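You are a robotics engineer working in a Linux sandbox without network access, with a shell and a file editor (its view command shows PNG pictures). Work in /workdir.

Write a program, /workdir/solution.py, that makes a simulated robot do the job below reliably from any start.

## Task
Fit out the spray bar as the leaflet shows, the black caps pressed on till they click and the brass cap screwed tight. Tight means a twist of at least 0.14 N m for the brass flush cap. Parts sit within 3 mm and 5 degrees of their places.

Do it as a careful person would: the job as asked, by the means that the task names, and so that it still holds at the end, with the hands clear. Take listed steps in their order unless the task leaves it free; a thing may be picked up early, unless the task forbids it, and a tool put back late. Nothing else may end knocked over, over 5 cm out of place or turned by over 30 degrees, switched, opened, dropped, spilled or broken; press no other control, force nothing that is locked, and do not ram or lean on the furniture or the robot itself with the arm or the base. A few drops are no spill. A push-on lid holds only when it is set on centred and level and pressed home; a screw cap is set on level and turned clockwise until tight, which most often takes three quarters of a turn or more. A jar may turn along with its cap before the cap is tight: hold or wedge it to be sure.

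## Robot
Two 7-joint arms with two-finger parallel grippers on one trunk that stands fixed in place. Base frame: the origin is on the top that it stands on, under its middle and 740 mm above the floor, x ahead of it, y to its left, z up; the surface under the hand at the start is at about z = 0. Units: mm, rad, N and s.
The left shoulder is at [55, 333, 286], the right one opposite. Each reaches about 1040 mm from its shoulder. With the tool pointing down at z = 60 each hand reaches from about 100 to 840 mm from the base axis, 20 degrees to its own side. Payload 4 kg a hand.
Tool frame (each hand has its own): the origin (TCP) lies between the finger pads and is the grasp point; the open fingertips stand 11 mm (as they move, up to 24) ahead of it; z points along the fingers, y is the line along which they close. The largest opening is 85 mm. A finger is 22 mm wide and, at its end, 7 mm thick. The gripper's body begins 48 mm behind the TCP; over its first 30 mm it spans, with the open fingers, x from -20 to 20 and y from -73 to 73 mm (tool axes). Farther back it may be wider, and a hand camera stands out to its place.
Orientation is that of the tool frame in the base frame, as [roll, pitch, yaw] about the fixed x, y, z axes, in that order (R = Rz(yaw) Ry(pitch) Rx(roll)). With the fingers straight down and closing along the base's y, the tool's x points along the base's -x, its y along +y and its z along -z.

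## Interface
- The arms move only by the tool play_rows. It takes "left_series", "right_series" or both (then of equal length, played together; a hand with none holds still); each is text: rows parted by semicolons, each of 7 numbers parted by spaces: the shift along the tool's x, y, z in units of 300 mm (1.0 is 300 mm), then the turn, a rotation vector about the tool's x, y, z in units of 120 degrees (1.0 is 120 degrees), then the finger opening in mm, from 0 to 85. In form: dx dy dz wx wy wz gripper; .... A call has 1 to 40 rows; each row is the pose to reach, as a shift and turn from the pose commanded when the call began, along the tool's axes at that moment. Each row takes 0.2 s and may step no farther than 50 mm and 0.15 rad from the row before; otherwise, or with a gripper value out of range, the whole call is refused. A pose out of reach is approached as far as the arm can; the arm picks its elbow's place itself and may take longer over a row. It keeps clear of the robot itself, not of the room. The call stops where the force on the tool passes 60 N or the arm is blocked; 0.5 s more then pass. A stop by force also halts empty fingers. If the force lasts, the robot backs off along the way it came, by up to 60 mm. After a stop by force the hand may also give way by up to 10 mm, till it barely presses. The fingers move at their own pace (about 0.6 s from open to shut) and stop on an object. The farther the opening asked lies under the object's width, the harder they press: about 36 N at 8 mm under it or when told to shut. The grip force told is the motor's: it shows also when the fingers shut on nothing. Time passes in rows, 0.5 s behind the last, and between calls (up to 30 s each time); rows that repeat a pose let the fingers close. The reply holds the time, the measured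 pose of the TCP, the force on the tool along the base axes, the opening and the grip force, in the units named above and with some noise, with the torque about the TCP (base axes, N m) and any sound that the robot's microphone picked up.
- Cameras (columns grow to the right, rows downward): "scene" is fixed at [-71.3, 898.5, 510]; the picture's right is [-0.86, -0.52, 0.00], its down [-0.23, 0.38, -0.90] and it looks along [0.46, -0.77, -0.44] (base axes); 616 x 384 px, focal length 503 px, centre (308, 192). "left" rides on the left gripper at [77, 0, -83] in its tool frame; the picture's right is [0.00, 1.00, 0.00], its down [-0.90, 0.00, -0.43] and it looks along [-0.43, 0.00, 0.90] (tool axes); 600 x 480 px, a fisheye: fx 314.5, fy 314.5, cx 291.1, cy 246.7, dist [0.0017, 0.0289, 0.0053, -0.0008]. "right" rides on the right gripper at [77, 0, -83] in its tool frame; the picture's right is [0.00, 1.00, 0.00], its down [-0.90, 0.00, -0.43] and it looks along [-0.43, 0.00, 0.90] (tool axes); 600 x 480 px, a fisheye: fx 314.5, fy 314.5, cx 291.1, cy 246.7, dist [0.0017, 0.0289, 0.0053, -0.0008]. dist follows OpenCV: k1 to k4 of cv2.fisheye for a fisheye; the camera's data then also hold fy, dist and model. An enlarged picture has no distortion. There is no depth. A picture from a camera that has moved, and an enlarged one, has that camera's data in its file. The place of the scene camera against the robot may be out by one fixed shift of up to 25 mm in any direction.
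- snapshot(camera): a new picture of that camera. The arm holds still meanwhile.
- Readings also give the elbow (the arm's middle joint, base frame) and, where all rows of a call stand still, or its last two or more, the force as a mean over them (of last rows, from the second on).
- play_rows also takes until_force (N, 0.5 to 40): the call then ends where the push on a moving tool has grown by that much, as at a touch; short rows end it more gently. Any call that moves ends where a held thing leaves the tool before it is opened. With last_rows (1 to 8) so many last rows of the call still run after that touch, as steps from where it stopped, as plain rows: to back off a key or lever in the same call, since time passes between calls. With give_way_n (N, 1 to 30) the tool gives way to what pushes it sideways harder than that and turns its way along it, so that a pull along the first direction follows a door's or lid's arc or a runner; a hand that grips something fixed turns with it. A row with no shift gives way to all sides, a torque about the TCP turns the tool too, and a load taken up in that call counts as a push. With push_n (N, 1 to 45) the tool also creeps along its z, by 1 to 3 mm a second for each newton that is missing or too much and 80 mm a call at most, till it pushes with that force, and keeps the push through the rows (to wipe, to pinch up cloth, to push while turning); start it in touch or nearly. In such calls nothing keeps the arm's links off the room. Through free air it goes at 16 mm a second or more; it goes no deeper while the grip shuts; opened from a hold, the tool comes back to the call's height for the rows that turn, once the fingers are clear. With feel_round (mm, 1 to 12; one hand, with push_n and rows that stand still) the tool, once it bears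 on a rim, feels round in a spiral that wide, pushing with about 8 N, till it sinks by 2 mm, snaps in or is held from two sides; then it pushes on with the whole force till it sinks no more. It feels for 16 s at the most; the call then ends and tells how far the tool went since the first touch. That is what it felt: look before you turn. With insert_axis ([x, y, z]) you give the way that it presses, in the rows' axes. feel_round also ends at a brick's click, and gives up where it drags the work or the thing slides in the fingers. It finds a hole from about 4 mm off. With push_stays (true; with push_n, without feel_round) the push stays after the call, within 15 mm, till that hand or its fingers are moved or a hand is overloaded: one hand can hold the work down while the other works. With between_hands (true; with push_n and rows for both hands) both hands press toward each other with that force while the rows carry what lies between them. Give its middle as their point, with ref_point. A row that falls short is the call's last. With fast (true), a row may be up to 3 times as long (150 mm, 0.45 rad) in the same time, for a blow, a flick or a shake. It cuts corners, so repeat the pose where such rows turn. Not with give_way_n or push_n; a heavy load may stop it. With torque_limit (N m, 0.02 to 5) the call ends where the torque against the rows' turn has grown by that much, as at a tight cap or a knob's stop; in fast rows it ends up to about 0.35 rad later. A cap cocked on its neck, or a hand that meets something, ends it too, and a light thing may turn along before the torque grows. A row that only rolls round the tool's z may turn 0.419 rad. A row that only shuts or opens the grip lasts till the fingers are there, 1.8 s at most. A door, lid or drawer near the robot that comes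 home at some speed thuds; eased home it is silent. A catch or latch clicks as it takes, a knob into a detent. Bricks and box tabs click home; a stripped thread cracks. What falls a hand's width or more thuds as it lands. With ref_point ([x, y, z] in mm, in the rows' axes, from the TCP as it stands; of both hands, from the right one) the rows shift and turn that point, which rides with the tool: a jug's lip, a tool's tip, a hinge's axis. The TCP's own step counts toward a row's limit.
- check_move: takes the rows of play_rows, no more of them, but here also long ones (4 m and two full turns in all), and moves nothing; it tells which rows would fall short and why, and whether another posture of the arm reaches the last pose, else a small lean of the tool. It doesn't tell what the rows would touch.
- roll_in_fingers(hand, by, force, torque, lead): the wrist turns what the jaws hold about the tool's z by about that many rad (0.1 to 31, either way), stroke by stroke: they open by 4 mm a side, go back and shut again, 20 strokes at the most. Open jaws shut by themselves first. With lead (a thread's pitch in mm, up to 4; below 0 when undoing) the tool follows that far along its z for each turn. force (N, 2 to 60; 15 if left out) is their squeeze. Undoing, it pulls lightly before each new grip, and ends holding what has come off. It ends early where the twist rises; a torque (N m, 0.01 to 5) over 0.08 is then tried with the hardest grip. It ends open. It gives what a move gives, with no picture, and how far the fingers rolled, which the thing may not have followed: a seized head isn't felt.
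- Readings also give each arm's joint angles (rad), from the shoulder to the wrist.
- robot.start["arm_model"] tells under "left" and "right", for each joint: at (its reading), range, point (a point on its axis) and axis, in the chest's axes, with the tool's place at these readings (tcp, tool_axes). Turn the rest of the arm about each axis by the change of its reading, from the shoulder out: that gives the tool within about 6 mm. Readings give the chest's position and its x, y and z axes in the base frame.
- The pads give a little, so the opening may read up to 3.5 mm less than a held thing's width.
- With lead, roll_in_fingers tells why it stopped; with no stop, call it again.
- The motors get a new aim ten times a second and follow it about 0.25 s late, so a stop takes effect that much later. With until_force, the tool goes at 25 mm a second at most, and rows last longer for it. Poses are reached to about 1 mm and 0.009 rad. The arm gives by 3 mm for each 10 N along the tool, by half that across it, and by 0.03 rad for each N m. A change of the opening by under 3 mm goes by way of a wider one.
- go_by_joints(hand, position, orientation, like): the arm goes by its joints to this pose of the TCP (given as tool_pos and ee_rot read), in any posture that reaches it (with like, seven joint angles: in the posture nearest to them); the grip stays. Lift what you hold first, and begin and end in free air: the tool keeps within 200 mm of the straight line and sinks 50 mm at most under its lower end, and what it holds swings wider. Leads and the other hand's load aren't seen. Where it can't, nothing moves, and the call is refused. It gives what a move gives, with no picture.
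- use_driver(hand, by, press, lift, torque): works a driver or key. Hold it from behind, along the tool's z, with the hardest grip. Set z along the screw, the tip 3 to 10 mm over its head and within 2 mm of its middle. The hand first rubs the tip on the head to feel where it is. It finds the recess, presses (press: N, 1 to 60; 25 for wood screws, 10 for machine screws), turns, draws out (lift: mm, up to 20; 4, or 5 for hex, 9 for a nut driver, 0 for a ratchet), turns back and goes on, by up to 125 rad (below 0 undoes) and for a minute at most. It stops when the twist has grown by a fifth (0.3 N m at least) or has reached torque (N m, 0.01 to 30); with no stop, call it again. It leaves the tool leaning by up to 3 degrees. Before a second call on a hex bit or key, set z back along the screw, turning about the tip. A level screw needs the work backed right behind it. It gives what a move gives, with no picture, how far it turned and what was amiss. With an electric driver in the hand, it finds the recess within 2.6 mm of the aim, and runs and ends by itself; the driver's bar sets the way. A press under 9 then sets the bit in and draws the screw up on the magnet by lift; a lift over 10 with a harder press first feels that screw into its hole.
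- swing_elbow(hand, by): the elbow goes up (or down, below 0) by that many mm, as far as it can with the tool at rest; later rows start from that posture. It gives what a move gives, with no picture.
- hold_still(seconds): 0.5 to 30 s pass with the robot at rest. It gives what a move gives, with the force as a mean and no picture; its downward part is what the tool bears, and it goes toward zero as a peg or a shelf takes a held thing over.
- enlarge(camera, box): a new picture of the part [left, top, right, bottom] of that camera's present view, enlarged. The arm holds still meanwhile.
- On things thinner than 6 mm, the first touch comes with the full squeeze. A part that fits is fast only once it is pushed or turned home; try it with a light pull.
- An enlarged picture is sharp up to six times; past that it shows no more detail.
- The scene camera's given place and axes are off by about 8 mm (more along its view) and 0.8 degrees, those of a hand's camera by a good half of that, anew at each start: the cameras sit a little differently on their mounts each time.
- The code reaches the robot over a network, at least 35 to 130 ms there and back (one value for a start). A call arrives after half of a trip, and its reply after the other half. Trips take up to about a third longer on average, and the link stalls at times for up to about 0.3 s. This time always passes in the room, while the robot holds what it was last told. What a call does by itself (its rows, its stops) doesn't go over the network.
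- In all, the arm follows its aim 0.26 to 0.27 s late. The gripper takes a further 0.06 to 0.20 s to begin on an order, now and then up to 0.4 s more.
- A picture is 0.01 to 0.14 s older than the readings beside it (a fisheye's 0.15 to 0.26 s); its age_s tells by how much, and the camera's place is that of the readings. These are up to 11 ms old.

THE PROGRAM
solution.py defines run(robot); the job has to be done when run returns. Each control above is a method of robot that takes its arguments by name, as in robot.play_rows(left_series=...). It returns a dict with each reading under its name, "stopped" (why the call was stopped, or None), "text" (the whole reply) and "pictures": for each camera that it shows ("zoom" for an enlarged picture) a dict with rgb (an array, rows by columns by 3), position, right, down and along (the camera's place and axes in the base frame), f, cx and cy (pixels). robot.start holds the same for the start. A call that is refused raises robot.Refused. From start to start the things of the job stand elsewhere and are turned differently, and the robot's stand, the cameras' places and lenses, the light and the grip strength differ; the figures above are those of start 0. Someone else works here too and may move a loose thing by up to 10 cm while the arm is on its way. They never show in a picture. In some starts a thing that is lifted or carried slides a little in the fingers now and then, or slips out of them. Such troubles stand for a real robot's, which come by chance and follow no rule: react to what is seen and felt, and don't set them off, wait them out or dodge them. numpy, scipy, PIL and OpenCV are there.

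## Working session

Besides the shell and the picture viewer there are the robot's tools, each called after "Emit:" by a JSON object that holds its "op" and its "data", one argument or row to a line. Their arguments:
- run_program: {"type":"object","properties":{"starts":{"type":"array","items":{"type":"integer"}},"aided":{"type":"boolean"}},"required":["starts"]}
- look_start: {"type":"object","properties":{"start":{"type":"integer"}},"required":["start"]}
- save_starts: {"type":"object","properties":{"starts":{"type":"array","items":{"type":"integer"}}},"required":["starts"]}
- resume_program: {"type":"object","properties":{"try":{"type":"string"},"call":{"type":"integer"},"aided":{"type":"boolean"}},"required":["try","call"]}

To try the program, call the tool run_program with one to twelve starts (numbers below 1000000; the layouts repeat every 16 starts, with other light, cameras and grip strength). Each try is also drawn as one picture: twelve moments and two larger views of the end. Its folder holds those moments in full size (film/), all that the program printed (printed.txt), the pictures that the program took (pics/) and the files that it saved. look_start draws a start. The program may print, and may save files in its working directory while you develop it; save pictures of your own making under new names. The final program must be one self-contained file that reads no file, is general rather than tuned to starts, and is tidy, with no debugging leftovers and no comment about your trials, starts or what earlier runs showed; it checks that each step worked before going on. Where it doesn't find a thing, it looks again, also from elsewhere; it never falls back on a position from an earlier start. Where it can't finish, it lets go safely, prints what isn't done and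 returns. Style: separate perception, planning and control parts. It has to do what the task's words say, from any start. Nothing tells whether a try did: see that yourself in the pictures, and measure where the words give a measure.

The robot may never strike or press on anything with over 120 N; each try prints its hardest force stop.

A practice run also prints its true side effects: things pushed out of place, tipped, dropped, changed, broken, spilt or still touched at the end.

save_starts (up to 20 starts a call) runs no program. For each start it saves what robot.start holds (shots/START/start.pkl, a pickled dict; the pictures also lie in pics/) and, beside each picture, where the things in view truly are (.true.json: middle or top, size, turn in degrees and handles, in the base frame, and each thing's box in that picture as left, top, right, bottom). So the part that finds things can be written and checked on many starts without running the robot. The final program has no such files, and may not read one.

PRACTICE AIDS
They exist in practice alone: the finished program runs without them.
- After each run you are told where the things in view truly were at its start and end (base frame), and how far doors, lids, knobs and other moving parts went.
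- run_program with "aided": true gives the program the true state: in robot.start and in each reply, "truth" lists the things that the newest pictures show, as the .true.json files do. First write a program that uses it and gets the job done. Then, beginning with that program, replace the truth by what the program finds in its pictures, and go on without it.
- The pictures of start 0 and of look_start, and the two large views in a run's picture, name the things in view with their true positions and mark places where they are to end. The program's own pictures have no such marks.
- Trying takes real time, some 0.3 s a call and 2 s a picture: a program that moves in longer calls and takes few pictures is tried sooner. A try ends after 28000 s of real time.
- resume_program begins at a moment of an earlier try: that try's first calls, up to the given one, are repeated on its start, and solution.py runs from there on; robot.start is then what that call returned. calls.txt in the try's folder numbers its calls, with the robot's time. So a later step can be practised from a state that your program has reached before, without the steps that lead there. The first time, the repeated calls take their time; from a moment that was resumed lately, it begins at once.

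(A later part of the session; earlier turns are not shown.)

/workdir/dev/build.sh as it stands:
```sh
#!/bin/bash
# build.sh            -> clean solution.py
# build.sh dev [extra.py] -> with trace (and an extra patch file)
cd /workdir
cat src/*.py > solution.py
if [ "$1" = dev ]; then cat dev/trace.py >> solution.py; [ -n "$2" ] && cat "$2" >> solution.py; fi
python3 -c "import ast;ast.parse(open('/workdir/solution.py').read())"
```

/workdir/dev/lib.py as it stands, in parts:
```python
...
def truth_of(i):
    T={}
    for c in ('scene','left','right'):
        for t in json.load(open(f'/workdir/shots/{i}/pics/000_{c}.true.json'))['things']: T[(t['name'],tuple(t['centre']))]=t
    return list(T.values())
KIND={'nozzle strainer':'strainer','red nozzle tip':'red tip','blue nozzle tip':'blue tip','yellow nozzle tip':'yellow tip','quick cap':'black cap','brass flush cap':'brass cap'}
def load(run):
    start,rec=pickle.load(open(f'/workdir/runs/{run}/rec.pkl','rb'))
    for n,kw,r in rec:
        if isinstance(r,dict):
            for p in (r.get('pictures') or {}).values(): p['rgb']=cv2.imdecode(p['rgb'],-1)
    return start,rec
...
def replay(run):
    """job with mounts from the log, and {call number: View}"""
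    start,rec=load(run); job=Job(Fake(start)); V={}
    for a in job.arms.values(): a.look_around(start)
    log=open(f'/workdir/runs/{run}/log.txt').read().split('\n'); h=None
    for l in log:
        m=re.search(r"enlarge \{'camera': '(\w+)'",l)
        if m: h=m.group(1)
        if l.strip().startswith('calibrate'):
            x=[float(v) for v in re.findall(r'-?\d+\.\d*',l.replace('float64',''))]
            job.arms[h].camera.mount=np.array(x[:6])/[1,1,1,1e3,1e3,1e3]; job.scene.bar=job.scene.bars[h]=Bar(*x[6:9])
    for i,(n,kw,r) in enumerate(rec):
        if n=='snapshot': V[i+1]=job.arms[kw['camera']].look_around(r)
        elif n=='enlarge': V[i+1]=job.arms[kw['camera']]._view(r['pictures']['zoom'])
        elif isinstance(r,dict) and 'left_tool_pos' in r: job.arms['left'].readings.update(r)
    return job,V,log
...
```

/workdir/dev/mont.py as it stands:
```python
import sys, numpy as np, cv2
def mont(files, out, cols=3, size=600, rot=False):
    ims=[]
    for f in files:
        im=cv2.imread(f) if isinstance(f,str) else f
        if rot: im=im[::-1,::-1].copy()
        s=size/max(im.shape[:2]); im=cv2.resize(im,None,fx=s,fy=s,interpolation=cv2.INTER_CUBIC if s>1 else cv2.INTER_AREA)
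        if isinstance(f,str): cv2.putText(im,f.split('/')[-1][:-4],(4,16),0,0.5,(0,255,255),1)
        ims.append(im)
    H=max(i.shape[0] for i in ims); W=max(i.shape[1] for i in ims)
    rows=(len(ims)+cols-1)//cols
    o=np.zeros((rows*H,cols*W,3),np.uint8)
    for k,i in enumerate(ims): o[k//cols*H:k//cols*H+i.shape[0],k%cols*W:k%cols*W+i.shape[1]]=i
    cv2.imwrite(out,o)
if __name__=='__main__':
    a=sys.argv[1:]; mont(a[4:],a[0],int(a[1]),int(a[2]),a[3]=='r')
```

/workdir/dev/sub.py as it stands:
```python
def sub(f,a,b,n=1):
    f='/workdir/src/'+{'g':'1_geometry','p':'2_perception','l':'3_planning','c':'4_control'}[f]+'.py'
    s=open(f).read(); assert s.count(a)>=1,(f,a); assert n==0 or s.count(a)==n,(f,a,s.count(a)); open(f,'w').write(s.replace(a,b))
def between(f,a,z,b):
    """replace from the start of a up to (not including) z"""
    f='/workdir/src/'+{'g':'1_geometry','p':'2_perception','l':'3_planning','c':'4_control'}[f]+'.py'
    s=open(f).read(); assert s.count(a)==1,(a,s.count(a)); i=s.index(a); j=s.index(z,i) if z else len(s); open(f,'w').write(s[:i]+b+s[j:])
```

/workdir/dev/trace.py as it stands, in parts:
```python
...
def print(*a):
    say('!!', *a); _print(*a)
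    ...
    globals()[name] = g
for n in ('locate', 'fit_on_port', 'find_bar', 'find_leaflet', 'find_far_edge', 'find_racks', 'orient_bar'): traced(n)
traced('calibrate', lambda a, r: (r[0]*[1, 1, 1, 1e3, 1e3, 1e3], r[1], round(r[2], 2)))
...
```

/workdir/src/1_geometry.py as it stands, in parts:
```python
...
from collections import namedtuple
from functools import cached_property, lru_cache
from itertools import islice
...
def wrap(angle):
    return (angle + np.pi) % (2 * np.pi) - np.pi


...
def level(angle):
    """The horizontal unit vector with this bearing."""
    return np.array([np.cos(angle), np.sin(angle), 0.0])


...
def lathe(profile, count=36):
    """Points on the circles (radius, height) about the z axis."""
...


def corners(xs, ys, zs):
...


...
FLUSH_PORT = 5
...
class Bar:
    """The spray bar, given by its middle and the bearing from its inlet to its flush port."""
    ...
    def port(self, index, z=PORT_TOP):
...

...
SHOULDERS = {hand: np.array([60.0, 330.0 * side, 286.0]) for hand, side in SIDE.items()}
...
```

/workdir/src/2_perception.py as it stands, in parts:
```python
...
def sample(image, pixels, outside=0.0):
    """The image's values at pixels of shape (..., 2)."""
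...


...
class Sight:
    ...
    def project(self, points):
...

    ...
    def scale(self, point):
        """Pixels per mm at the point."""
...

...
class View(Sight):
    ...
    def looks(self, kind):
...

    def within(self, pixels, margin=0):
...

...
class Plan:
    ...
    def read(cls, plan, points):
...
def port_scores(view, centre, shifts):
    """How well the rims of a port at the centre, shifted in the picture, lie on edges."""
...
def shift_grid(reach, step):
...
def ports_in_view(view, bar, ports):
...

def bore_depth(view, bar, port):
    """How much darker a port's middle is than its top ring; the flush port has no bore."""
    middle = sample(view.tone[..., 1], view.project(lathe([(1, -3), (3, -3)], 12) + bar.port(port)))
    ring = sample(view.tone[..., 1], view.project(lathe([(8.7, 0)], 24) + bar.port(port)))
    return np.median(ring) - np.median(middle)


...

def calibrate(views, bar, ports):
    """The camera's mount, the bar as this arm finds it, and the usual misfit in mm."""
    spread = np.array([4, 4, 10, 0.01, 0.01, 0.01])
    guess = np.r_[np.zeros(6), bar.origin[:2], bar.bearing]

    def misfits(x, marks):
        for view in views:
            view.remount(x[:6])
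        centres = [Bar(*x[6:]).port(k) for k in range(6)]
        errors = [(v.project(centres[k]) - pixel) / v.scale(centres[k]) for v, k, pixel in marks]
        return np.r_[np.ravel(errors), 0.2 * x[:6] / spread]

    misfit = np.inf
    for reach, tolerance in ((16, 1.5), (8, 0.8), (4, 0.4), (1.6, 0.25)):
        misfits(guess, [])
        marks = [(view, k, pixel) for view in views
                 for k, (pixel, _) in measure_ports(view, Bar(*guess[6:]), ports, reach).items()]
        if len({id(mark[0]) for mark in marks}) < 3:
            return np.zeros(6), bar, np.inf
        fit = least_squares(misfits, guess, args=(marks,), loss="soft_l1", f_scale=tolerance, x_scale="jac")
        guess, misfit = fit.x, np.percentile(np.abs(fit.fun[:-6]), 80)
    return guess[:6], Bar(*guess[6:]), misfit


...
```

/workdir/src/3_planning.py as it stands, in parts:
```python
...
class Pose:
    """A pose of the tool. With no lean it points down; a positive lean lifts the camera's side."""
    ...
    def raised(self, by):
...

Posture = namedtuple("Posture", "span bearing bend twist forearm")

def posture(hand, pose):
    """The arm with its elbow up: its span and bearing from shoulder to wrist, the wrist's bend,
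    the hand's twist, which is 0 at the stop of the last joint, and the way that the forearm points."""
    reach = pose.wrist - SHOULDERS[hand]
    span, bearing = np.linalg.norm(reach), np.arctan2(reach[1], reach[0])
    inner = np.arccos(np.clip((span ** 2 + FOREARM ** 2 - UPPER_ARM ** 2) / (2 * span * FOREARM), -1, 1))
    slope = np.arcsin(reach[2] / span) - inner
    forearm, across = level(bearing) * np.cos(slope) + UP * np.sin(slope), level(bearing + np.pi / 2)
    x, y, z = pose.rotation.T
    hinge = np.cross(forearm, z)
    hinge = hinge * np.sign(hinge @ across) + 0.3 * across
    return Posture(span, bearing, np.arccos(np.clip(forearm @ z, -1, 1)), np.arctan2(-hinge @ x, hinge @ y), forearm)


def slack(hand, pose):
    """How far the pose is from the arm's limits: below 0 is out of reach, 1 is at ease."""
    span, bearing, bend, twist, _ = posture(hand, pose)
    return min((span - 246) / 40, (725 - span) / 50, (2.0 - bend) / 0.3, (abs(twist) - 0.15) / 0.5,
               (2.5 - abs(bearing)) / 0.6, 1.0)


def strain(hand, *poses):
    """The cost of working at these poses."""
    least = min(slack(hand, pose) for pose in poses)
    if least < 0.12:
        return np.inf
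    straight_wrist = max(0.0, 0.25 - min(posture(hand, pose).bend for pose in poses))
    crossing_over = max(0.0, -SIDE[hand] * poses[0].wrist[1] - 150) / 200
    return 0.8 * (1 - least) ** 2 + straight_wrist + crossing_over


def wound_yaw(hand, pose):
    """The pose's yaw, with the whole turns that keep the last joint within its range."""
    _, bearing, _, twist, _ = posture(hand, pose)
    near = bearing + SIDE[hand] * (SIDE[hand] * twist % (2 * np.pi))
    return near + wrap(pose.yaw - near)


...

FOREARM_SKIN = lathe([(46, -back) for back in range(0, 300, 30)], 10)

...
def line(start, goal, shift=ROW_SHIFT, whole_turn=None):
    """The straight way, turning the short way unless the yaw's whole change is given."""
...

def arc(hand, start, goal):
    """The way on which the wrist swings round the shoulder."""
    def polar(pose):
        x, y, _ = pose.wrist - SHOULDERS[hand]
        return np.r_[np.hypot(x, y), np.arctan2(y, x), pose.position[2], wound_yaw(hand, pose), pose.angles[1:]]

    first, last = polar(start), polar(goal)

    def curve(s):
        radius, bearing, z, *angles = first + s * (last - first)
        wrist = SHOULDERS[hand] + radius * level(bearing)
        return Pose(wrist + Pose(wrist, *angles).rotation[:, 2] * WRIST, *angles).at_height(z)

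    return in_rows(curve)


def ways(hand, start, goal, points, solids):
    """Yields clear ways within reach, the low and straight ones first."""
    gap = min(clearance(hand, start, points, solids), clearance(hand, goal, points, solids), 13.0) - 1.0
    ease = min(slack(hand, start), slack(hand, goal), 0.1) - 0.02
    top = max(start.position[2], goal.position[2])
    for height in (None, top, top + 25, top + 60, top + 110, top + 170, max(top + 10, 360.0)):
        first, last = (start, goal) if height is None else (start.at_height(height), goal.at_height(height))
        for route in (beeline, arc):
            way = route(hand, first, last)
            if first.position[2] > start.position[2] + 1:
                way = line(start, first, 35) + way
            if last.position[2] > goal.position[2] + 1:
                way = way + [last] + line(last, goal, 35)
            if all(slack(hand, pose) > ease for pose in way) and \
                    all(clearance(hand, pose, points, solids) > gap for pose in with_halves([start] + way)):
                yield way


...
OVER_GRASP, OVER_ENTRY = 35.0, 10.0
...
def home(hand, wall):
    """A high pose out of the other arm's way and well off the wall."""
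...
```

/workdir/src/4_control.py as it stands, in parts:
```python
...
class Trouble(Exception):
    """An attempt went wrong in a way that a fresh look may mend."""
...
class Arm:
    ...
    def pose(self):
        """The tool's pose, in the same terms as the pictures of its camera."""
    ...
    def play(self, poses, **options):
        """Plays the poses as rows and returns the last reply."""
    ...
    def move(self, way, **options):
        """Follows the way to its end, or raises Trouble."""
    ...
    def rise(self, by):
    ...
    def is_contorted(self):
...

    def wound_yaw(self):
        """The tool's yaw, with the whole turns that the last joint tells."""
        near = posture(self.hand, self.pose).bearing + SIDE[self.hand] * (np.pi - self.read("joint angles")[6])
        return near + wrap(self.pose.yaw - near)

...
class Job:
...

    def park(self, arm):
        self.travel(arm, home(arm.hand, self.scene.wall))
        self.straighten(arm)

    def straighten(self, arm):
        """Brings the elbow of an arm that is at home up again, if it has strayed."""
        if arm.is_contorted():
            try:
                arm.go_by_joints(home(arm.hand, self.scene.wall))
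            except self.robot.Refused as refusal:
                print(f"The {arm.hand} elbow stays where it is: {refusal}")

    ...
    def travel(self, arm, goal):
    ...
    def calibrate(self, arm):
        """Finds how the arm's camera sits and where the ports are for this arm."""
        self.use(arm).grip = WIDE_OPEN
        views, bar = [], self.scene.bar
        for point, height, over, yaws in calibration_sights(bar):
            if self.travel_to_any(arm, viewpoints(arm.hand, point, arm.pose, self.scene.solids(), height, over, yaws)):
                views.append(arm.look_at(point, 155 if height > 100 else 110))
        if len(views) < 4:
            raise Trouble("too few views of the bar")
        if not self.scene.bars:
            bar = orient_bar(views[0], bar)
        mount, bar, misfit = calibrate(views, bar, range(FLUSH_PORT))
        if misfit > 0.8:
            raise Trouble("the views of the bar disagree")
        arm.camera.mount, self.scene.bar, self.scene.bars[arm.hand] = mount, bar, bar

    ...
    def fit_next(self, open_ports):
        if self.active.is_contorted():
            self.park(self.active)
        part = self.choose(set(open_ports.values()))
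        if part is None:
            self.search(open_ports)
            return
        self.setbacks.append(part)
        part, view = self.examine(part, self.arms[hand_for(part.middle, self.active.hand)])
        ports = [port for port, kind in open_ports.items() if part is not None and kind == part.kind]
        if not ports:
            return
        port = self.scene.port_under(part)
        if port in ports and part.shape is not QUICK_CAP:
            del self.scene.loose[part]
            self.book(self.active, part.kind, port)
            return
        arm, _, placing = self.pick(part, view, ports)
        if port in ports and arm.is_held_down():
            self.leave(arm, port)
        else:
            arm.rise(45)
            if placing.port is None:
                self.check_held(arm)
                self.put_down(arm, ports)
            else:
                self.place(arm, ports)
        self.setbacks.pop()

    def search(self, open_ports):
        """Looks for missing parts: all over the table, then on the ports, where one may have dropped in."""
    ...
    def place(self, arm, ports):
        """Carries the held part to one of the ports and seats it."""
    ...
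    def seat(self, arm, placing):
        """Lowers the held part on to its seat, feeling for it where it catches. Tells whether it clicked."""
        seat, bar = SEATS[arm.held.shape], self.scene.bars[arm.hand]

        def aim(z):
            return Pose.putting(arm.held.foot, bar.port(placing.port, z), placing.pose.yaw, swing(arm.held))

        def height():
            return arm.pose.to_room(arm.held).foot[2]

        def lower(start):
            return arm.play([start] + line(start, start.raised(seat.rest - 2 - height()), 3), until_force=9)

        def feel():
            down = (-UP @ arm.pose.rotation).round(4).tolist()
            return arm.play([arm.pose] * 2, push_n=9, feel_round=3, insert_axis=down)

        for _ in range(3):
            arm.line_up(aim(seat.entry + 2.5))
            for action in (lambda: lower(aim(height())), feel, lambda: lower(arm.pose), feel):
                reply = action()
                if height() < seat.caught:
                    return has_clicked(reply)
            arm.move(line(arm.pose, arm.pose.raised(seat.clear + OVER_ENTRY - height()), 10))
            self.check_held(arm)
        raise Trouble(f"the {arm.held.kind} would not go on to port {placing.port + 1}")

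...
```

View /workdir/view/a.png

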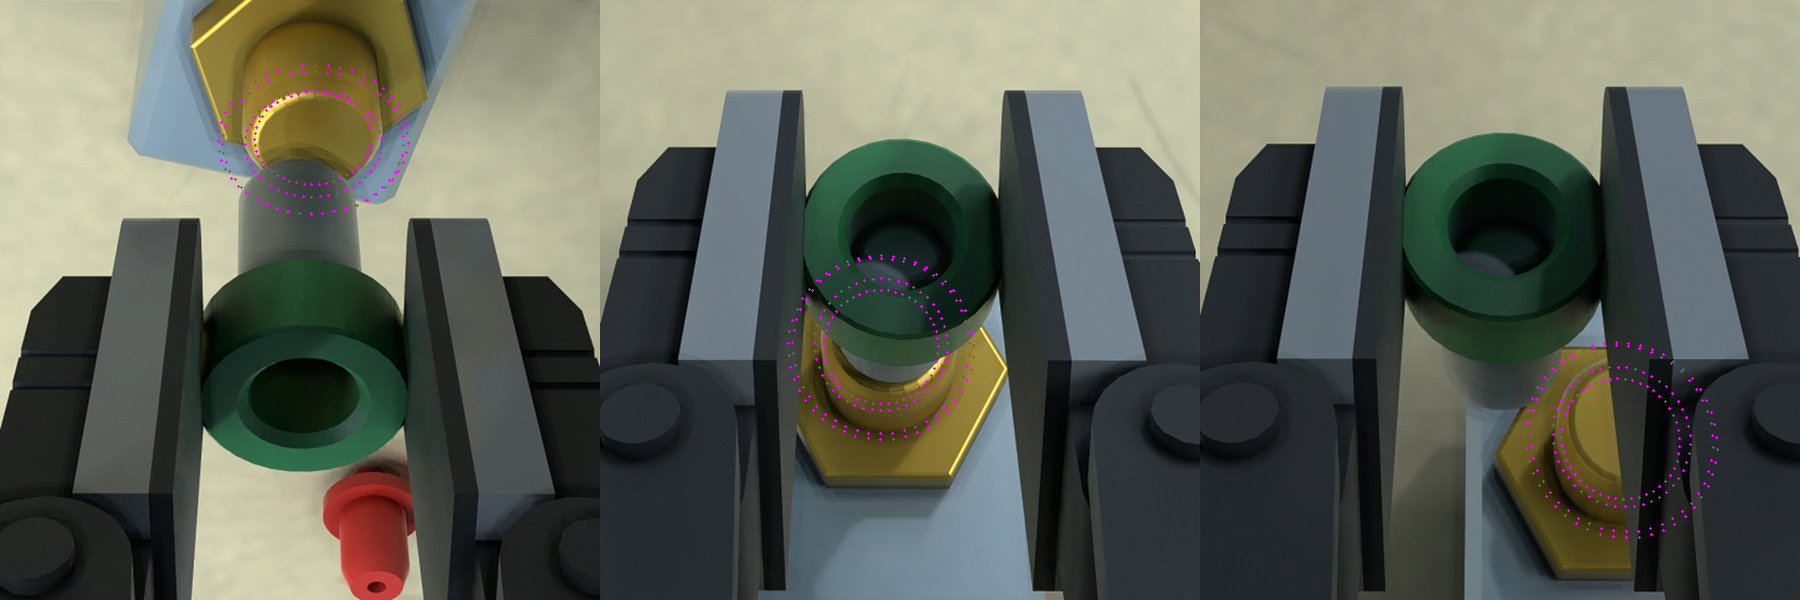

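```bash
cd /workdir/dev; cat > t13.py <<'E'
from lib import *
import os
# cues for the bar's ends, on the calibration views
def cues(view,bar):
    out=[]
    for b in (bar,Bar(*bar.origin[:2],bar.bearing+np.pi)):
        inl=view.project(b.place(corners(np.arange(-160,-141,3),(-5,0,5),(40,))))
        ok=view.within(inl,2)&(sample(view.fingers,inl)==0)
        vis=0 in ports_in_view(view,b,[0])
        out.append([bore_depth(view,b,0) if vis else np.nan, port_scores(view,b.port(0),shift_grid(1*view.scale(b.port(0)),0.25*view.scale(b.port(0)))).max() if vis else np.nan,
                    sample(view.looks('brass cap'),inl[ok]).mean() if ok.sum()>5 else np.nan])
    return np.array(out).T.ravel()
for run in sys.argv[1:]:
    if not os.path.exists(f'../runs/{run}/rec.pkl'): continue
    job,V,log=replay(run)
    last=[int(re.search(r'call (\d+)',l).group(1)) for l in log if l.startswith('STATE 0')]
    ns=[n for n in sorted(V) if V[n].dist is None][:10]
    print(run)
    for n in ns:
        v=V[n]; h=[h for h,a in job.arms.items() if a.camera is v.camera][0]
        if h in job.scene.bars: print('  ',n,h[0],cues(v,job.scene.bars[h]))
E
python3 t13.py 012_start12 012_start1 011_start6 011_start8 008_start0 008_start7 2>&1 | head -80
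```

```text
012_start12
   20 r [-0.15  0.75  2.38  3.73  0.    0.93]
   23 r [-0.21  0.49  2.26  4.26  0.    0.99]
   26 r [-0.04   nan  2.46   nan  0.     nan]
   29 r [ nan 1.1   nan 3.79  nan 0.84]
   32 r [0.24 1.3  1.7  4.07 0.78  nan]
   37 l [-0.24  0.85  2.62  4.08  0.    0.87]
   40 l [-0.25   nan  2.39   nan  0.     nan]
   43 l [-0.26   nan  2.52   nan  0.     nan]
   46 l [ nan 0.91  nan 3.75  nan 0.84]
   49 l [ nan 1.31  nan 3.7  0.87  nan]
012_start1
   26 r [ 0.6  -0.1   3.71  2.28  0.95  0.  ]
   29 r [ nan 0.04  nan 2.33  nan 0.  ]
   32 r [  nan -0.03   nan  2.19   nan  0.  ]
   35 r [0.94  nan 3.87  nan 0.86  nan]
   38 r [1.17  nan 3.75  nan 1.    nan]
   43 l [ 0.6  -0.23  3.45  2.38  0.86  0.  ]
   47 l [1.1  0.14 3.46 1.91 1.   0.78]
   50 l [0.86  nan 4.09  nan 0.93  nan]
   53 l [  nan -0.19   nan  2.01   nan  0.  ]
   56 l [ 1.06 -0.15  3.63  2.25  0.96   nan]
011_start6
   25 r [ 0.73 -0.15  3.31  2.28  0.88  0.  ]
   29 r [ nan -0.1  nan  2.1  nan  0. ]
   32 r [  nan -0.11   nan  2.15   nan  0.  ]
   35 r [0.99  nan 3.39  nan 0.8   nan]
   38 r [1.45  nan 3.55  nan  nan 0.72]
   43 l [ 0.79 -0.19  3.78  2.4   0.89  0.  ]
   47 l [1.51  nan 3.8   nan 1.   0.81]
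   50 l [1.29  nan 4.29  nan 1.    nan]
   53 l [ nan 0.03  nan 2.5   nan 0.  ]
   56 l [ 1.06 -0.07  4.07  2.2   0.9    nan]
011_start8
   25 r [ 0.74 -0.19  3.97  2.45  0.87  0.  ]
   28 r [ 0.75 -0.08  4.63  2.29  0.99  0.  ]
   31 r [  nan -0.14   nan  2.38   nan  0.  ]
   34 r [1.06  nan 3.91  nan 0.86  nan]
   37 r [ nan 0.11  nan 1.8   nan 0.78]
   42 l [ 0.76 -0.22  4.07  2.26  0.86  0.  ]
   45 l [1.48 0.14 3.86 1.78 1.   0.82]
   48 l [1.22  nan 4.36  nan 1.    nan]
   51 l [  nan -0.06   nan  1.99   nan  0.  ]
   54 l [1.04  nan 4.35  nan 0.95  nan]
008_start0
   26 r [ 0.81 -0.18  3.86  2.61  0.88  0.  ]
   53 r [  nan -0.19   nan  2.25   nan  0.  ]
   56 r [ nan 0.07  nan 1.89  nan 0.38]
   61 l [ 0.89 -0.22  3.92  2.34  0.86  0.  ]
   64 l [1.42  nan 3.99  nan  nan 0.76]
   67 l [ 0.91 -0.04  3.75  2.14  0.86  0.04]
   70 l [1.28  nan 3.86  nan 0.92  nan]
008_start7
   26 r [ 0.83 -0.12  3.76  2.16  0.89  0.  ]
   29 r [0.9   nan 3.95  nan 0.96  nan]
   32 r [ 1.14 -0.05  3.76  2.04  0.9   0.  ]
   35 r [ nan 0.1   nan 1.64  nan 0.46]
   40 l [ 0.85 -0.21  3.92  2.29  0.86  0.  ]
   43 l [ nan 0.18  nan 1.66  nan 0.78]
   46 l [0.71 0.04 3.57 1.86 0.86 0.11]
   49 l [1.14  nan 3.78  nan 0.95  nan]
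```

```bash
cd /workdir/dev; python3 - <<'E'
from lib import *
s=pickle.load(open('../shots/12/start.pkl','rb'))
for j in s['arm_model']['left']['joints'] if 'joints' in s['arm_model']['left'] else s['arm_model']['left'].items(): print(j)
for i in range(16):
    T=truth_of(i)
    print(i,[ (t['name'][:9],np.round(t['centre'][:2]).astype(int).tolist(),t.get('turn',t.get('turn_deg',t.get('yaw')))) for t in T if t['name'] in('leaflet','spray bar') or 'bar' in t['name']])
print(T[0])
E
cat t2.py
```

```text
('at', [0.74176, 0.57282, 0.01082, 0.8587, -0.00593, 1.71007, 2.40821])
('range', [[-3.05433, 3.05433], [-2.19911, 2.19911], [-3.05433, 3.05433], [0.03491, 2.53073], [-3.05433, 3.05433], [-2.04204, 2.04204], [-3.05433, 3.05433]])
('point', [[60.0, 330.0, -128.3], [63.6, 334.0, 0.0], [152.0, 261.6, 176.8], [231.8, 179.9, 353.6], [380.9, 36.9, 382.5], [458.7, -33.4, 397.2], [458.6, -33.5, 229.7]])
('axis', [[0.0, 0.0, -1.0], [0.6756, 0.7373, 0.0], [0.3996, -0.3662, 0.8404], [0.6688, 0.7434, 0.0059], [0.7357, -0.6629, 0.1388], [0.6694, 0.7429, 0.0], [0.0, 0.0001, -1.0]])
('slides', [False, False, False, False, False, False, False])
('tcp', [458.6, -33.5, 87.7])
('tool_axes', [[-1.0, 0.0, 0.0], [0.0, 1.0, 0.0001], [0.0, 0.0001, -1.0]])
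0 []
1 []
2 []
3 []
4 []
5 []
6 []
7 []
8 []
9 []
10 []
11 []
12 [('leaflet', [524, 5], -44.0)]
13 []
14 []
15 []
{'name': 'nozzle strainer', 'centre': [274.0, 388.0, 15.0], 'size': [20.0, 20.0, 29.0], 'yaw': -88.0, 'tilt': 0, 'foot_top_z': [0.0, 29.0], 'box': [564, 108, 589, 130]}
from lib import *
import sys
Part.__repr__ = lambda p: '%s%s%s' % (p.kind, p.foot.round(1), p.axis.round(2))
Pose.__repr__ = lambda p: '%s%s' % (p.position.round(1), np.degrees(p.angles).round(0))
sc=Scene(); sc.bar=Bar(314.7,80.6,-np.pi/2); sc.leaflet=np.array([490,100,-np.pi/2]); sc.racks=[np.array([434,-214,1.57]),np.array([434,378,1.57])]
sc.bars={h:sc.bar for h in SIDE}; sc.wall=[wall_solid(742,108,-1.57)]; sc.table=Solid(corners((-55,742),(-568,728),(-100,200)))
for xy in ((124,269),(165,-227),(189,89),(237,190),(353,-74),(185,27)): sc.loose[Part('black cap',[*xy,0])]=1
def test(p,ports=(0,),depth=0):
    hand=hand_for(p.middle,'right'); t=time.time()
    g,pl=next(tasks(p,{h:home(h,[]) for h in SIDE},hand,sc,ports),(None,None))
    if g is None: print(' '*depth*4,p,'NONE','%.1fs'%(time.time()-t)); return
    w=next(ways(g.hand,g.pose.raised(50),pl.pose.raised(40),tool_skin(g.width,g.held),sc.solids()),None)
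    print(' '*depth*4,p,'|',*g[:4],'|',*pl,w and len(w),'%.1fs'%(time.time()-t))
    if pl.port is None and depth<2: test(pl.pose.to_room(g.held),ports,depth+1)
if __name__=='__main__':
  for k in ('strainer','red tip','black cap'):
    for p in resting_poses(k,np.array([303,352.]),[0,1.38,3,4.5]): test(p)
  for p in resting_poses('red tip',np.array([350,-400.]),[0,1.38,3,4.5]): test(p,(4,))
```

```bash
cd /workdir/dev; cat > /tmp/e.py <<'E'
import sys; sys.path.insert(0,'/workdir/dev')
from sub import *
between('p','def bore_depth(view, bar, port):','def calibrate(views, bar, ports):','''def port_likeness(view, bar, port):
    """How dark a port's bore is and how plain its rims are; the flush port has neither."""
    middle = sample(view.tone[..., 1], view.project(lathe([(1, -3), (3, -3)], 12) + bar.port(port)))
    ring = sample(view.tone[..., 1], view.project(lathe([(8.7, 0)], 24) + bar.port(port)))
    scale = view.scale(bar.port(port))
    return np.median(ring) - np.median(middle) + port_scores(view, bar.port(port), shift_grid(scale, scale / 4)).max()


def orient_bar(views, bar):
    """The bar with its inlet and its flush port told apart in calibrated views, or None if they don't show it."""
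    first, last = ([port_likeness(view, bar, port) for view in views if ports_in_view(view, bar, [port])] for port in (0, 5))
    if not first or not last or abs(np.mean(first) - np.mean(last)) < 0.7:
        return None
    return Bar(*bar.origin[:2], bar.bearing + np.pi * (np.mean(last) > np.mean(first)))


''')
sub('c','''            bar = orient_bar(views[0], bar)
''','''            bar = orient_bar(views, calibrate(views, bar, range(1, FLUSH_PORT))[1])
            if bar is None:
                raise Trouble("the ends of the bar can't be told apart")
''')
sub('l','"span bearing bend twist forearm")','"span bearing bend pitch twist forearm")')
sub('l','''    """The arm with its elbow up: its span and bearing from shoulder to wrist, the wrist's bend,
    the hand's twist, which is 0 at the stop of the last joint, and the way that the forearm points."""''',
'''    """The arm with its elbow up: its span and bearing from shoulder to wrist; the wrist's bend and how
    much of it is downward, for below 0 the wrist may flip; the hand's twist, which is 0 at the stop
    of the last joint; and the way that the forearm points."""''')
sub('l','''    hinge = np.cross(forearm, z)
    hinge = hinge * np.sign(hinge @ across) + 0.3 * across
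    return Posture(span, bearing, np.arccos(np.clip(forearm @ z, -1, 1)), np.arctan2(-hinge @ x, hinge @ y), forearm)
''','''    pitch = np.cross(forearm, z) @ across
    hinge = np.cross(forearm, z) * np.sign(pitch) + 0.3 * across
    bend, twist = np.arccos(np.clip(forearm @ z, -1, 1)), np.arctan2(-hinge @ x, hinge @ y)
    return Posture(span, bearing, bend, pitch, twist, forearm)
''')
sub('l','span, bearing, bend, twist, _ = posture(hand, pose)','span, bearing, bend, _, twist, _ = posture(hand, pose)')
sub('l','_, bearing, _, twist, _ = posture(hand, pose)','_, bearing, _, _, twist, _ = posture(hand, pose)')
sub('l','''    straight_wrist = max(0.0, 0.25 - min(posture(hand, pose).bend for pose in poses))
''','''    flipping = 4 * max(0.0, 0.25 - min(posture(hand, pose).pitch for pose in poses))
''')
sub('l','+ straight_wrist +','+ flipping +')
sub('l','''FOREARM_SKIN = lathe([(46, -back) for back in range(0, 300, 30)], 10)''','''FOREARM_SKIN = lathe([(46, -back) for back in range(0, 270, 30)] + [(60, -280), (60, -340)], 10)''')
sub('l','''def arc(hand, start, goal):
    """The way on which the wrist swings round the shoulder."""''','''def arc(hand, start, goal, upright=False):
    """The way on which the wrist swings round the shoulder; if upright, with no lean in its middle half."""''')
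sub('l','''        wrist = SHOULDERS[hand] + radius * level(bearing)
''','''        if upright:
            angles[1] = start.lean * max(1 - 4 * s, 0) + goal.lean * max(4 * s - 3, 0)
        wrist = SHOULDERS[hand] + radius * level(bearing)
''')
sub('l','''    top = max(start.position[2], goal.position[2])
''','''    pitch = min(posture(hand, start).pitch, posture(hand, goal).pitch, 0.2) - 0.08
    routes = [beeline, arc] + [partial(arc, upright=True)] * (max(abs(start.lean), abs(goal.lean)) > 0.3)
    top = max(start.position[2], goal.position[2])
''')
sub('l','for route in (beeline, arc):','for route in routes:')
sub('l','if all(slack(hand, pose) > ease for pose in way) and','if all(slack(hand, pose) > ease and posture(hand, pose).pitch > pitch for pose in way) and')
sub('g','import cached_property, lru_cache','import cached_property, lru_cache, partial')
between('c','''    def park(self, arm):''','''    def straighten(self, arm):''','''    def park(self, arm):
        """Brings the hand home; a contorted arm gets there without turning its last joint."""
        goal = home(arm.hand, self.scene.wall)
        if arm.is_contorted():
            swung = posture(arm.hand, goal).bearing - posture(arm.hand, arm.pose).bearing
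            self.travel(arm, Pose(goal.position, arm.pose.yaw + swung))
            self.straighten(arm)
        self.travel(arm, goal)
        self.straighten(arm)

''')
sub('c','''            return arm.play([start] + line(start, start.raised(seat.rest - 2 - height()), 3), until_force=9)''',
'''            return arm.play(line(arm.pose, start, 3) + line(start, start.raised(seat.rest - 2 - height()), 3), until_force=9)''')
sub('c','''            arm.move(line(arm.pose, arm.pose.raised(seat.clear + OVER_ENTRY - height()), 10))''','''            arm.rise(seat.clear + OVER_ENTRY - height())''')
E
python3 /tmp/e.py; sed -i "s/^for n in ('locate', 'fit_on_port', 'find_bar', 'find_leaflet', 'find_far_edge', 'find_racks', 'orient_bar')/for n in ('locate', 'fit_on_port', 'find_bar', 'find_leaflet', 'find_far_edge', 'find_racks', 'orient_bar')/" trace.py; python3 t2.py | cut -c1-230
cat > ../solution.py <<'E'
import numpy as np
def run(robot):
    r = robot.start
    h = 'left'
    print(r['t'], np.round(r[h+'_joint angles'],2), r[h+'_elbow'], r[h+'_tool_pos'])
    for _ in range(2):
        r = robot.swing_elbow(hand=h, by=200)
        print(r['t'], np.round(r[h+'_joint angles'],2), r[h+'_elbow'], r[h+'_tool_pos'], r['text'][-200:])
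E
```

```text
Traceback (most recent call last):
  File "/workdir/dev/t2.py", line 17, in <module>
    for p in resting_poses(k,np.array([303,352.]),[0,1.38,3,4.5]): test(p)
                                                                   ~~~~^^^
  File "/workdir/dev/t2.py", line 12, in test
    w=next(ways(g.hand,g.pose.raised(50),pl.pose.raised(40),tool_skin(g.width,g.held),sc.solids()),None)
  File "/workdir/src/3_planning.py", line 221, in ways
    routes = [beeline, arc] + [partial(arc, upright=True)] * (max(abs(start.lean), abs(goal.lean)) > 0.3)
                              ~~~~~~~~~~~~~~~~~~~~~~~~~~~~~^~~~~~~~~~~~~~~~~~~~~~~~~~~~~~~~~~~~~~~~~~~~~~
TypeError: can't multiply sequence by non-int of type 'numpy.bool'
```

Emit:
{"op": "resume_program", "data": {
  "try": "012_start12",
  "call": 212
}}

```text
start 12: the program ran to its end; ended at 359 s after 2 calls; force stops 0; side effects: none; picture: runs/013_start12/film.png
truly, at the start (base frame, mm): nozzle strainer middle [84.0, -67.0, 15.0], turned -97.0 degrees; red nozzle tip middle [519.0, -354.0, 13.0], turned -165.0 degrees; nozzle strainer middle [197.0, -145.0, 15.0], turned 49.0 degrees; blue nozzle tip middle [274.0, -388.0, 13.0], turned -146.0 degrees; nozzle strainer middle [270.0, -241.0, 15.0], turned 112.0 degrees; yellow nozzle tip middle [422.0, -149.0, 13.0], turned -118.0 degrees; nozzle strainer middle [358.0, -216.0, 15.0], turned -77.0 degrees; blue nozzle tip middle [595.0, -523.0, 13.0], turned -59.0 degrees; nozzle strainer middle [190.0, -36.0, 15.0], turned 109.0 degrees; red nozzle tip middle [718.0, -248.0, 13.0], turned -121.0 degrees; quick cap middle [329.0, -7.0, 13.0], turned -114.0 degrees; quick cap middle [452.0, -208.0, 13.0], turned -151.0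 degrees; quick cap middle [401.0, -493.0, 13.0], turned -55.0 degrees; quick cap middle [293.0, -323.0, 13.0], turned 3.0 degrees; brass flush cap middle [301.0, -424.0, 11.0], turned -70.0 degrees; leaflet middle [524.0, 5.0, 133.0], turned -44.0 degrees
truly, at the end (base frame, mm): nozzle strainer middle [291.0, -199.0, 59.0], turned -96.0 degrees; red nozzle tip middle [519.0, -354.0, 13.0], turned -165.0 degrees; nozzle strainer middle [363.0, -92.0, 9.0], turned -148.0 degrees; blue nozzle tip middle [274.0, -388.0, 13.0], turned -146.0 degrees; nozzle strainer middle [324.0, -232.0, 59.0], turned -163.0 degrees; yellow nozzle tip middle [422.0, -149.0, 13.0], turned -118.0 degrees; nozzle strainer middle [357.0, -265.0, 59.0], turned 13.0 degrees; blue nozzle tip middle [595.0, -523.0, 13.0], turned -59.0 degrees; nozzle strainer middle [259.0, -167.0, 59.0], turned -91.0 degrees; red nozzle tip middle [718.0, -248.0, 13.0], turned -121.0 degrees; quick cap middle [329.0, -7.0, 13.0], turned -114.0 degrees; quick cap middle [-28.0, -158.0, 13.0], turned 107.0 degrees; quick cap middle [452.0, -208.0, 13.0], turned -151.0 degrees; quick cap middle [401.0, -493.0, 13.0], turned -55.0 degrees; quick cap middle [293.0, -323.0, 13.0], turned 3.0 degrees; brass flush cap middle [301.0, -424.0, 11.0], turned -70.0 degrees
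355.9 [ 0.54  0.52 -0.74  1.61 -2.52 -0.98  2.18] [238.6, 228.0, 653.5] [368.2, -95.5, 230.9]
357.6 [ 0.81  0.44 -0.3   1.62 -2.79 -0.9   2.4 ] [185.0, 205.7, 666.1] [368.0, -95.7, 230.6] t_joint angles: [-0.466, 0.04, -0.119, 1.583, 0.007, 1.517, 1.92]
right_elbow: [72.2, -343.9, 706.4]
chest position: [-0.1, -0.2, 285.8]
chest axes: [[1.0, 0.0, 0.0], [0.0, 1.0, 0.0], [0.0, 0.0, 1.0]]
358.5 [ 0.81  0.44 -0.3   1.62 -2.79 -0.9   2.4 ] [185.0, 205.7, 666.1] [368.1, -95.6, 230.4] t_joint angles: [-0.466, 0.04, -0.119, 1.583, 0.007, 1.517, 1.92]
right_elbow: [72.2, -343.9, 706.4]
chest position: [-0.1, -0.2, 285.8]
chest axes: [[1.0, 0.0, 0.0], [0.0, 1.0, 0.0], [0.0, 0.0, 1.0]]
```

```bash
cd /workdir/dev; cat > /tmp/e.py <<'E'
import sys; sys.path.insert(0,'/workdir/dev')
from sub import *
sub('l','''[beeline, arc] + [partial(arc, upright=True)] * (max(abs(start.lean), abs(goal.lean)) > 0.3)''','''[beeline, arc] + ([partial(arc, upright=True)] if max(abs(start.lean), abs(goal.lean)) > 0.3 else [])''')
sub('c','''    def wound_yaw(self):''','''    def raise_elbow(self):
        if abs(self.read("joint angles")[2]) > 0.7:
            self.readings.update(self.robot.swing_elbow(hand=self.hand, by=200))

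    def wound_yaw(self):''')
sub('c','''        goal = home(arm.hand, self.scene.wall)
        if arm.is_contorted():''','''        goal = home(arm.hand, self.scene.wall)
        arm.raise_elbow()
        if arm.is_contorted():''')
sub('c','''        if self.active.is_contorted():
            self.park(self.active)
        part = self.choose''','''        self.active.raise_elbow()
        if self.active.is_contorted():
            self.park(self.active)
        part = self.choose''')
E
python3 /tmp/e.py; python3 t2.py | cut -c1-230; cat > t14.py <<'E'
from lib import *
for run in sys.argv[1:]:
    job,V,log=replay(run)
    ns=[n for n in sorted(V) if V[n].dist is None][:10]
    cam=V[ns[0]].camera; views=[V[n] for n in ns if V[n].camera is cam][:5]
    l=[l for l in log if 'find_bar' in l][0]; b=Bar(*[float(v) for v in re.findall(r'-?\d+\.\d*',l)[:3]])
    _,b2,m=calibrate(views,b,range(1,5)); o=orient_bar(views,b2); m2=calibrate(views,o,range(5))
    print(run,round(m,2),o.origin[:2].round(1),round(wrap(o.bearing),3),m2[0]*[1,1,1,1e3,1e3,1e3],m2[1].origin[:2],round(m2[2],2))
E
python3 t14.py 012_start12 012_start1 011_start6 011_start8 008_start7
```

```text
 strainer[303. 352.   0.][0. 0. 1.] | left [304.9 355.3  45.8][420.  10.   0.] strainer[-4.3  0.  45.8][ 0.17  0.   -0.98] 19.5 | [314.7 199.4  90.1][90. 10.  0.] 0 5 0.4s
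 strainer[303.  352.   28.9][-0. -0. -1.] | left [312.  336.4  34.7][120. -40.   0.] strainer[-10.1   0.   16. ][0.64 0.   0.77] 12.2 | [528.4 590.2  22.8][120.  61.   0.] None 16 2.1s
     strainer[532.9 582.3   6.2][ 0.49 -0.85  0.19] | left [551.5 550.   28.7][120. -30.   0.] strainer[-21.    0.   38.2][ 0.76  0.   -0.66] 19.5 | [314.7 180.5  85.2][-90.  49.   0.] 0 23 0.1s
 strainer[288.8 352.    6.2][0.98 0.   0.19] | left [326.1 352.   28.7][180. -30.   0.] strainer[-21.    0.   38.2][ 0.76  0.   -0.66] 19.5 | [314.7 180.5  85.2][-90.  49.   0.] 0 19 0.1s
 strainer[300.3 338.1   6.2][0.19 0.96 0.19] | left [307.6 375.7  27.8][259. -40.   0.] strainer[-15.4   0.   41.1][ 0.63  0.   -0.78] 19.5 | [314.7 209.5  86. ][90. 39.  0.] 0 26 0.1s
 strainer[317.  350.    6.2][-0.97  0.14  0.19] | left [292.6 353.5  32.9][172. -10.   0.] strainer[29.  0. 22.][-1.    0.   -0.02] 19.5 | [324.7 429.1  32.9][120. -10.   0.] None 7 0.7s
     strainer[337.1 407.7   6.2][-0.49  0.85  0.19] | left [318.  440.9  27.8][300. -40.   0.] strainer[-15.4   0.   41.1][ 0.63  0.   -0.78] 19.5 | [314.7 181.7  86. ][-90.  39.   0.] 0 12 0.0s
 strainer[306.  365.9   6.2][-0.21 -0.96  0.19] | right [298.1 329.4  28.7][-102.   30.    0.] strainer[21.   0.  38.2][-0.76  0.   -0.66] 19.5 | [322.2 182.5  85.2][120. -49.   0.] 0 24 0.2s
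 red tip[303. 352.   0.][0. 0. 1.] | left [304.8 355.1  36.5][420.  10.   0.] red tip[-2.9  0.  36.5][ 0.17  0.   -0.98] 12.7 | [314.7 199.1 103.5][90. 10.  0.] 0 5 0.4s
 red tip[303.  352.   25.5][-0. -0. -1.] | left [307.1 345.   27.4][120. -40.   0.] red tip[-5.   0.   6.7][0.64 0.   0.77] 19.5 | [413.9 610.5  27. ][120.  35.   0.] None 11 1.7s
     red tip[413.8 610.7  18.7][ 0.48 -0.84 -0.26] | left [423.4 594.1  34.5][120. -40.   0.] red tip[-4.5  0.  24.4][ 0.91  0.   -0.42] 19.5 | [314.7 175.4  81.5][-90.  65.   0.] 0 31 0.1s
 red tip[290.7 352.   11.9][ 0.97  0.   -0.26] | left [316.3 352.   28.1][180. -10.   0.] red tip[-22.4   0.   20.4][1.   0.   0.08] 12.7 | [341.5 413.3  28. ][150. -10.   0.] None 5 0.4s
     red tip[319.3 426.2  11.9][ 0.84 -0.48 -0.26] | left [335.9 416.6  27.7][-30.  40.   0.] red tip[ 4.5  0.  24.4][-0.91  0.   -0.42] 19.5 | [314.7 215.8  81.5][-90. -65.   0.] 0 17 0.1s
 red tip[300.7 339.9  11.9][ 0.18  0.95 -0.26] | left [304.3 358.7  27.7][259. -40.   0.] red tip[-4.5  0.  24.4][ 0.91  0.   -0.42] 19.5 | [314.7 175.4  81.5][-90.  65.   0.] 0 15 0.0s
 red tip[315.2 350.3  11.9][-0.96  0.14 -0.26] | left [304.9 351.7  27.8][172. -10.   0.] red tip[13.   0.  13.9][-0.91  0.    0.42] 19.5 | [330.9 418.4  27.8][120. -10.   0.] None 7 0.3s
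     red tip[336.2 409.3  11.9][-0.48  0.84 -0.26] | left [326.6 425.9  27.7][300. -40.   0.] red tip[-4.5  0.  24.4][ 0.91  0.   -0.42] 19.5 | [314.7 175.4  81.5][-90.  65.   0.] 0 15 0.0s
 red tip[305.6 364.   11.9][-0.2  -0.94 -0.26] | left [301.6 345.3  27.7][ 78. -40.   0.] red tip[-4.5  0.  24.4][ 0.91  0.   -0.42] 19.5 | [329.  209.9  81.5][45. 65.  0.] 0 15 0.1s
 black cap[303. 352.   0.][0. 0. 1.] | left [304.6 354.7  32.2][420.  10.   0.] black cap[-2.5  0.  32.2][ 0.17  0.   -0.98] 30 | [314.7 198.7  87.5][90. 10.  0.] 0 5 0.3s
 black cap[303. 352.  26.][-0. -0. -1.] | left [306.9 345.2  27.1][120. -40.   0.] black cap[-5.3  0.   5.8][0.64 0.   0.77] 30 | [413.  612.2  24.5][120.  50.   0.] None 13 2.3s
     black cap[413.5 611.3  16.7][ 0.5  -0.87  0.  ] | left [426.2 589.3  30.6][120. -30.   0.] black cap[-15.1   0.   24.7][ 0.87  0.   -0.5 ] 30 | [314.7 181.7  80.7][-90.  60.   0.] 0 30 0.1s
 black cap[290. 352.  15.][1. 0. 0.] | left [315.4 352.   28.9][180. -30.   0.] black cap[-15.1   0.   24.7][ 0.87  0.   -0.5 ] 30 | [314.7 181.7  80.7][-90.  60.   0.] 0 18 0.1s
 black cap[300.5 339.2  15. ][0.19 0.98 0.  ] | left [305.4 364.6  27. ][259. -40.   0.] black cap[-12.1   0.   25.8][ 0.77  0.   -0.64] 30 | [314.7 183.6  81.2][-90.  50.   0.] 0 13 0.1s
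 black cap[315.9 350.2  15. ][-0.99  0.14  0.  ] | left [302.1 352.1  27. ][172. -10.   0.] black cap[15.8  0.   9.5][-0.98  0.    0.17] 30 | [329.5 420.8  27. ][120. -10.   0.] None 7 0.6s
     black cap[336.5 408.7  15. ][-0.5   0.87  0.  ] | left [323.8 430.7  28.9][120.  30.   0.] black cap[15.1  0.  24.7][-0.87  0.   -0.5 ] 30 | [314.7 209.5  80.7][-90. -60.   0.] 0 24 0.1s
 black cap[305.7 364.7  15. ][-0.21 -0.98  0.  ] | right [300.4 339.9  28.9][-102.   30.    0.] black cap[15.1  0.  24.7][-0.87  0.   -0.5 ] 30 | [321.6 183.6  80.7][120. -60.   0.] 0 23 0.2s
 red tip[ 350. -400.    0.][0. 0. 1.] | right [ 350.  -400.    35.3][-90.   0.   0.] red tip[ 0.   0.  35.3][ 0.  0. -1.] 12.7 | [314.7  11.6 102.3][-90.   0.   0.] 4 10 0.1s
 red tip[ 350.  -400.    25.5][-0. -0. -1.] | right [ 350.  -391.9   27.4][-90. -40.   0.] red tip[-5.   0.   6.7][0.64 0.   0.77] 19.5 | [ 450.  -432.1   27. ][270.  35.   0.] None 11 0.7s
     red tip[ 450.  -432.3   18.7][ 0.    0.97 -0.26] | right [ 450.  -413.2   34.5][90. 40.  0.] red tip[ 4.5  0.  24.4][-0.91  0.   -0.42] 19.5 | [324.8  -5.9  81.5][120. -65.   0.] 4 15 0.0s
 red tip[ 337.7 -400.    11.9][ 0.97  0.   -0.26] | right [ 356.8 -400.    27.7][180. -40.   0.] red tip[-4.5  0.  24.4][ 0.91  0.   -0.42] 19.5 | [329.   -2.7  81.5][-45.  65.   0.] 4 23 0.1s
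 red tip[ 347.7 -412.1   11.9][ 0.18  0.95 -0.26] | right [ 351.3 -393.3   27.7][259. -40.   0.] red tip[-4.5  0.  24.4][ 0.91  0.   -0.42] 19.5 | [329.   -2.7  81.5][-45.  65.   0.] 4 16 0.1s
 red tip[ 362.2 -401.7   11.9][-0.96  0.14 -0.26] | right [ 339.  -398.4   26.4][172.   0.   0.] red tip[23.4  0.  14.6][-0.97  0.    0.26] 12.7 | [ 410.4 -414.4   26.4][150.   0.   0.] None 3 0.6s
     red tip[ 430.7 -426.2   11.9][-0.84  0.48 -0.26] | left [ 414.1 -416.6   27.7][150.  40.   0.] red tip[ 4.5  0.  24.4][-0.91  0.   -0.42] 19.5 | [324.8  29.1  81.5][240. -65.   0.] 4 19 0.1s
 red tip[ 352.6 -388.    11.9][-0.2  -0.94 -0.26] | right [ 348.6 -406.7   27.7][ 78. -40.   0.] red tip[-4.5  0.  24.4][ 0.91  0.   -0.42] 19.5 | [329.   -2.7  81.5][-45.  65.   0.] 4 41 0.3s
012_start12 0.21 [ 307.6 -215. ] -0.787 [ 3.07 -5.03 14.34 -0.58  0.45 -5.05] [ 307.63 -214.95] 0.2
012_start1 0.35 [265.6  79.6] -1.568 [-1.03 -1.01 -5.87  1.03 13.81 -1.24] [265.58  79.46] 0.43
011_start6 0.29 [315.2  30.5] -1.572 [-1.32  0.45 -1.9  11.52  0.34  3.77] [315.16  30.44] 0.27
011_start8 0.12 [315.2  81. ] -1.57 [-1.51 -1.81 12.65 -1.77 -2.31  1.57] [315.23  81.04] 0.11
008_start7 0.21 [266.  130.2] -1.572 [ 0.79 -0.75 -1.7  -2.68 -5.76  5.39] [266.   130.26] 0.28
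```

```bash
cd /workdir; dev/build.sh dev
```

```text
(no output)
```

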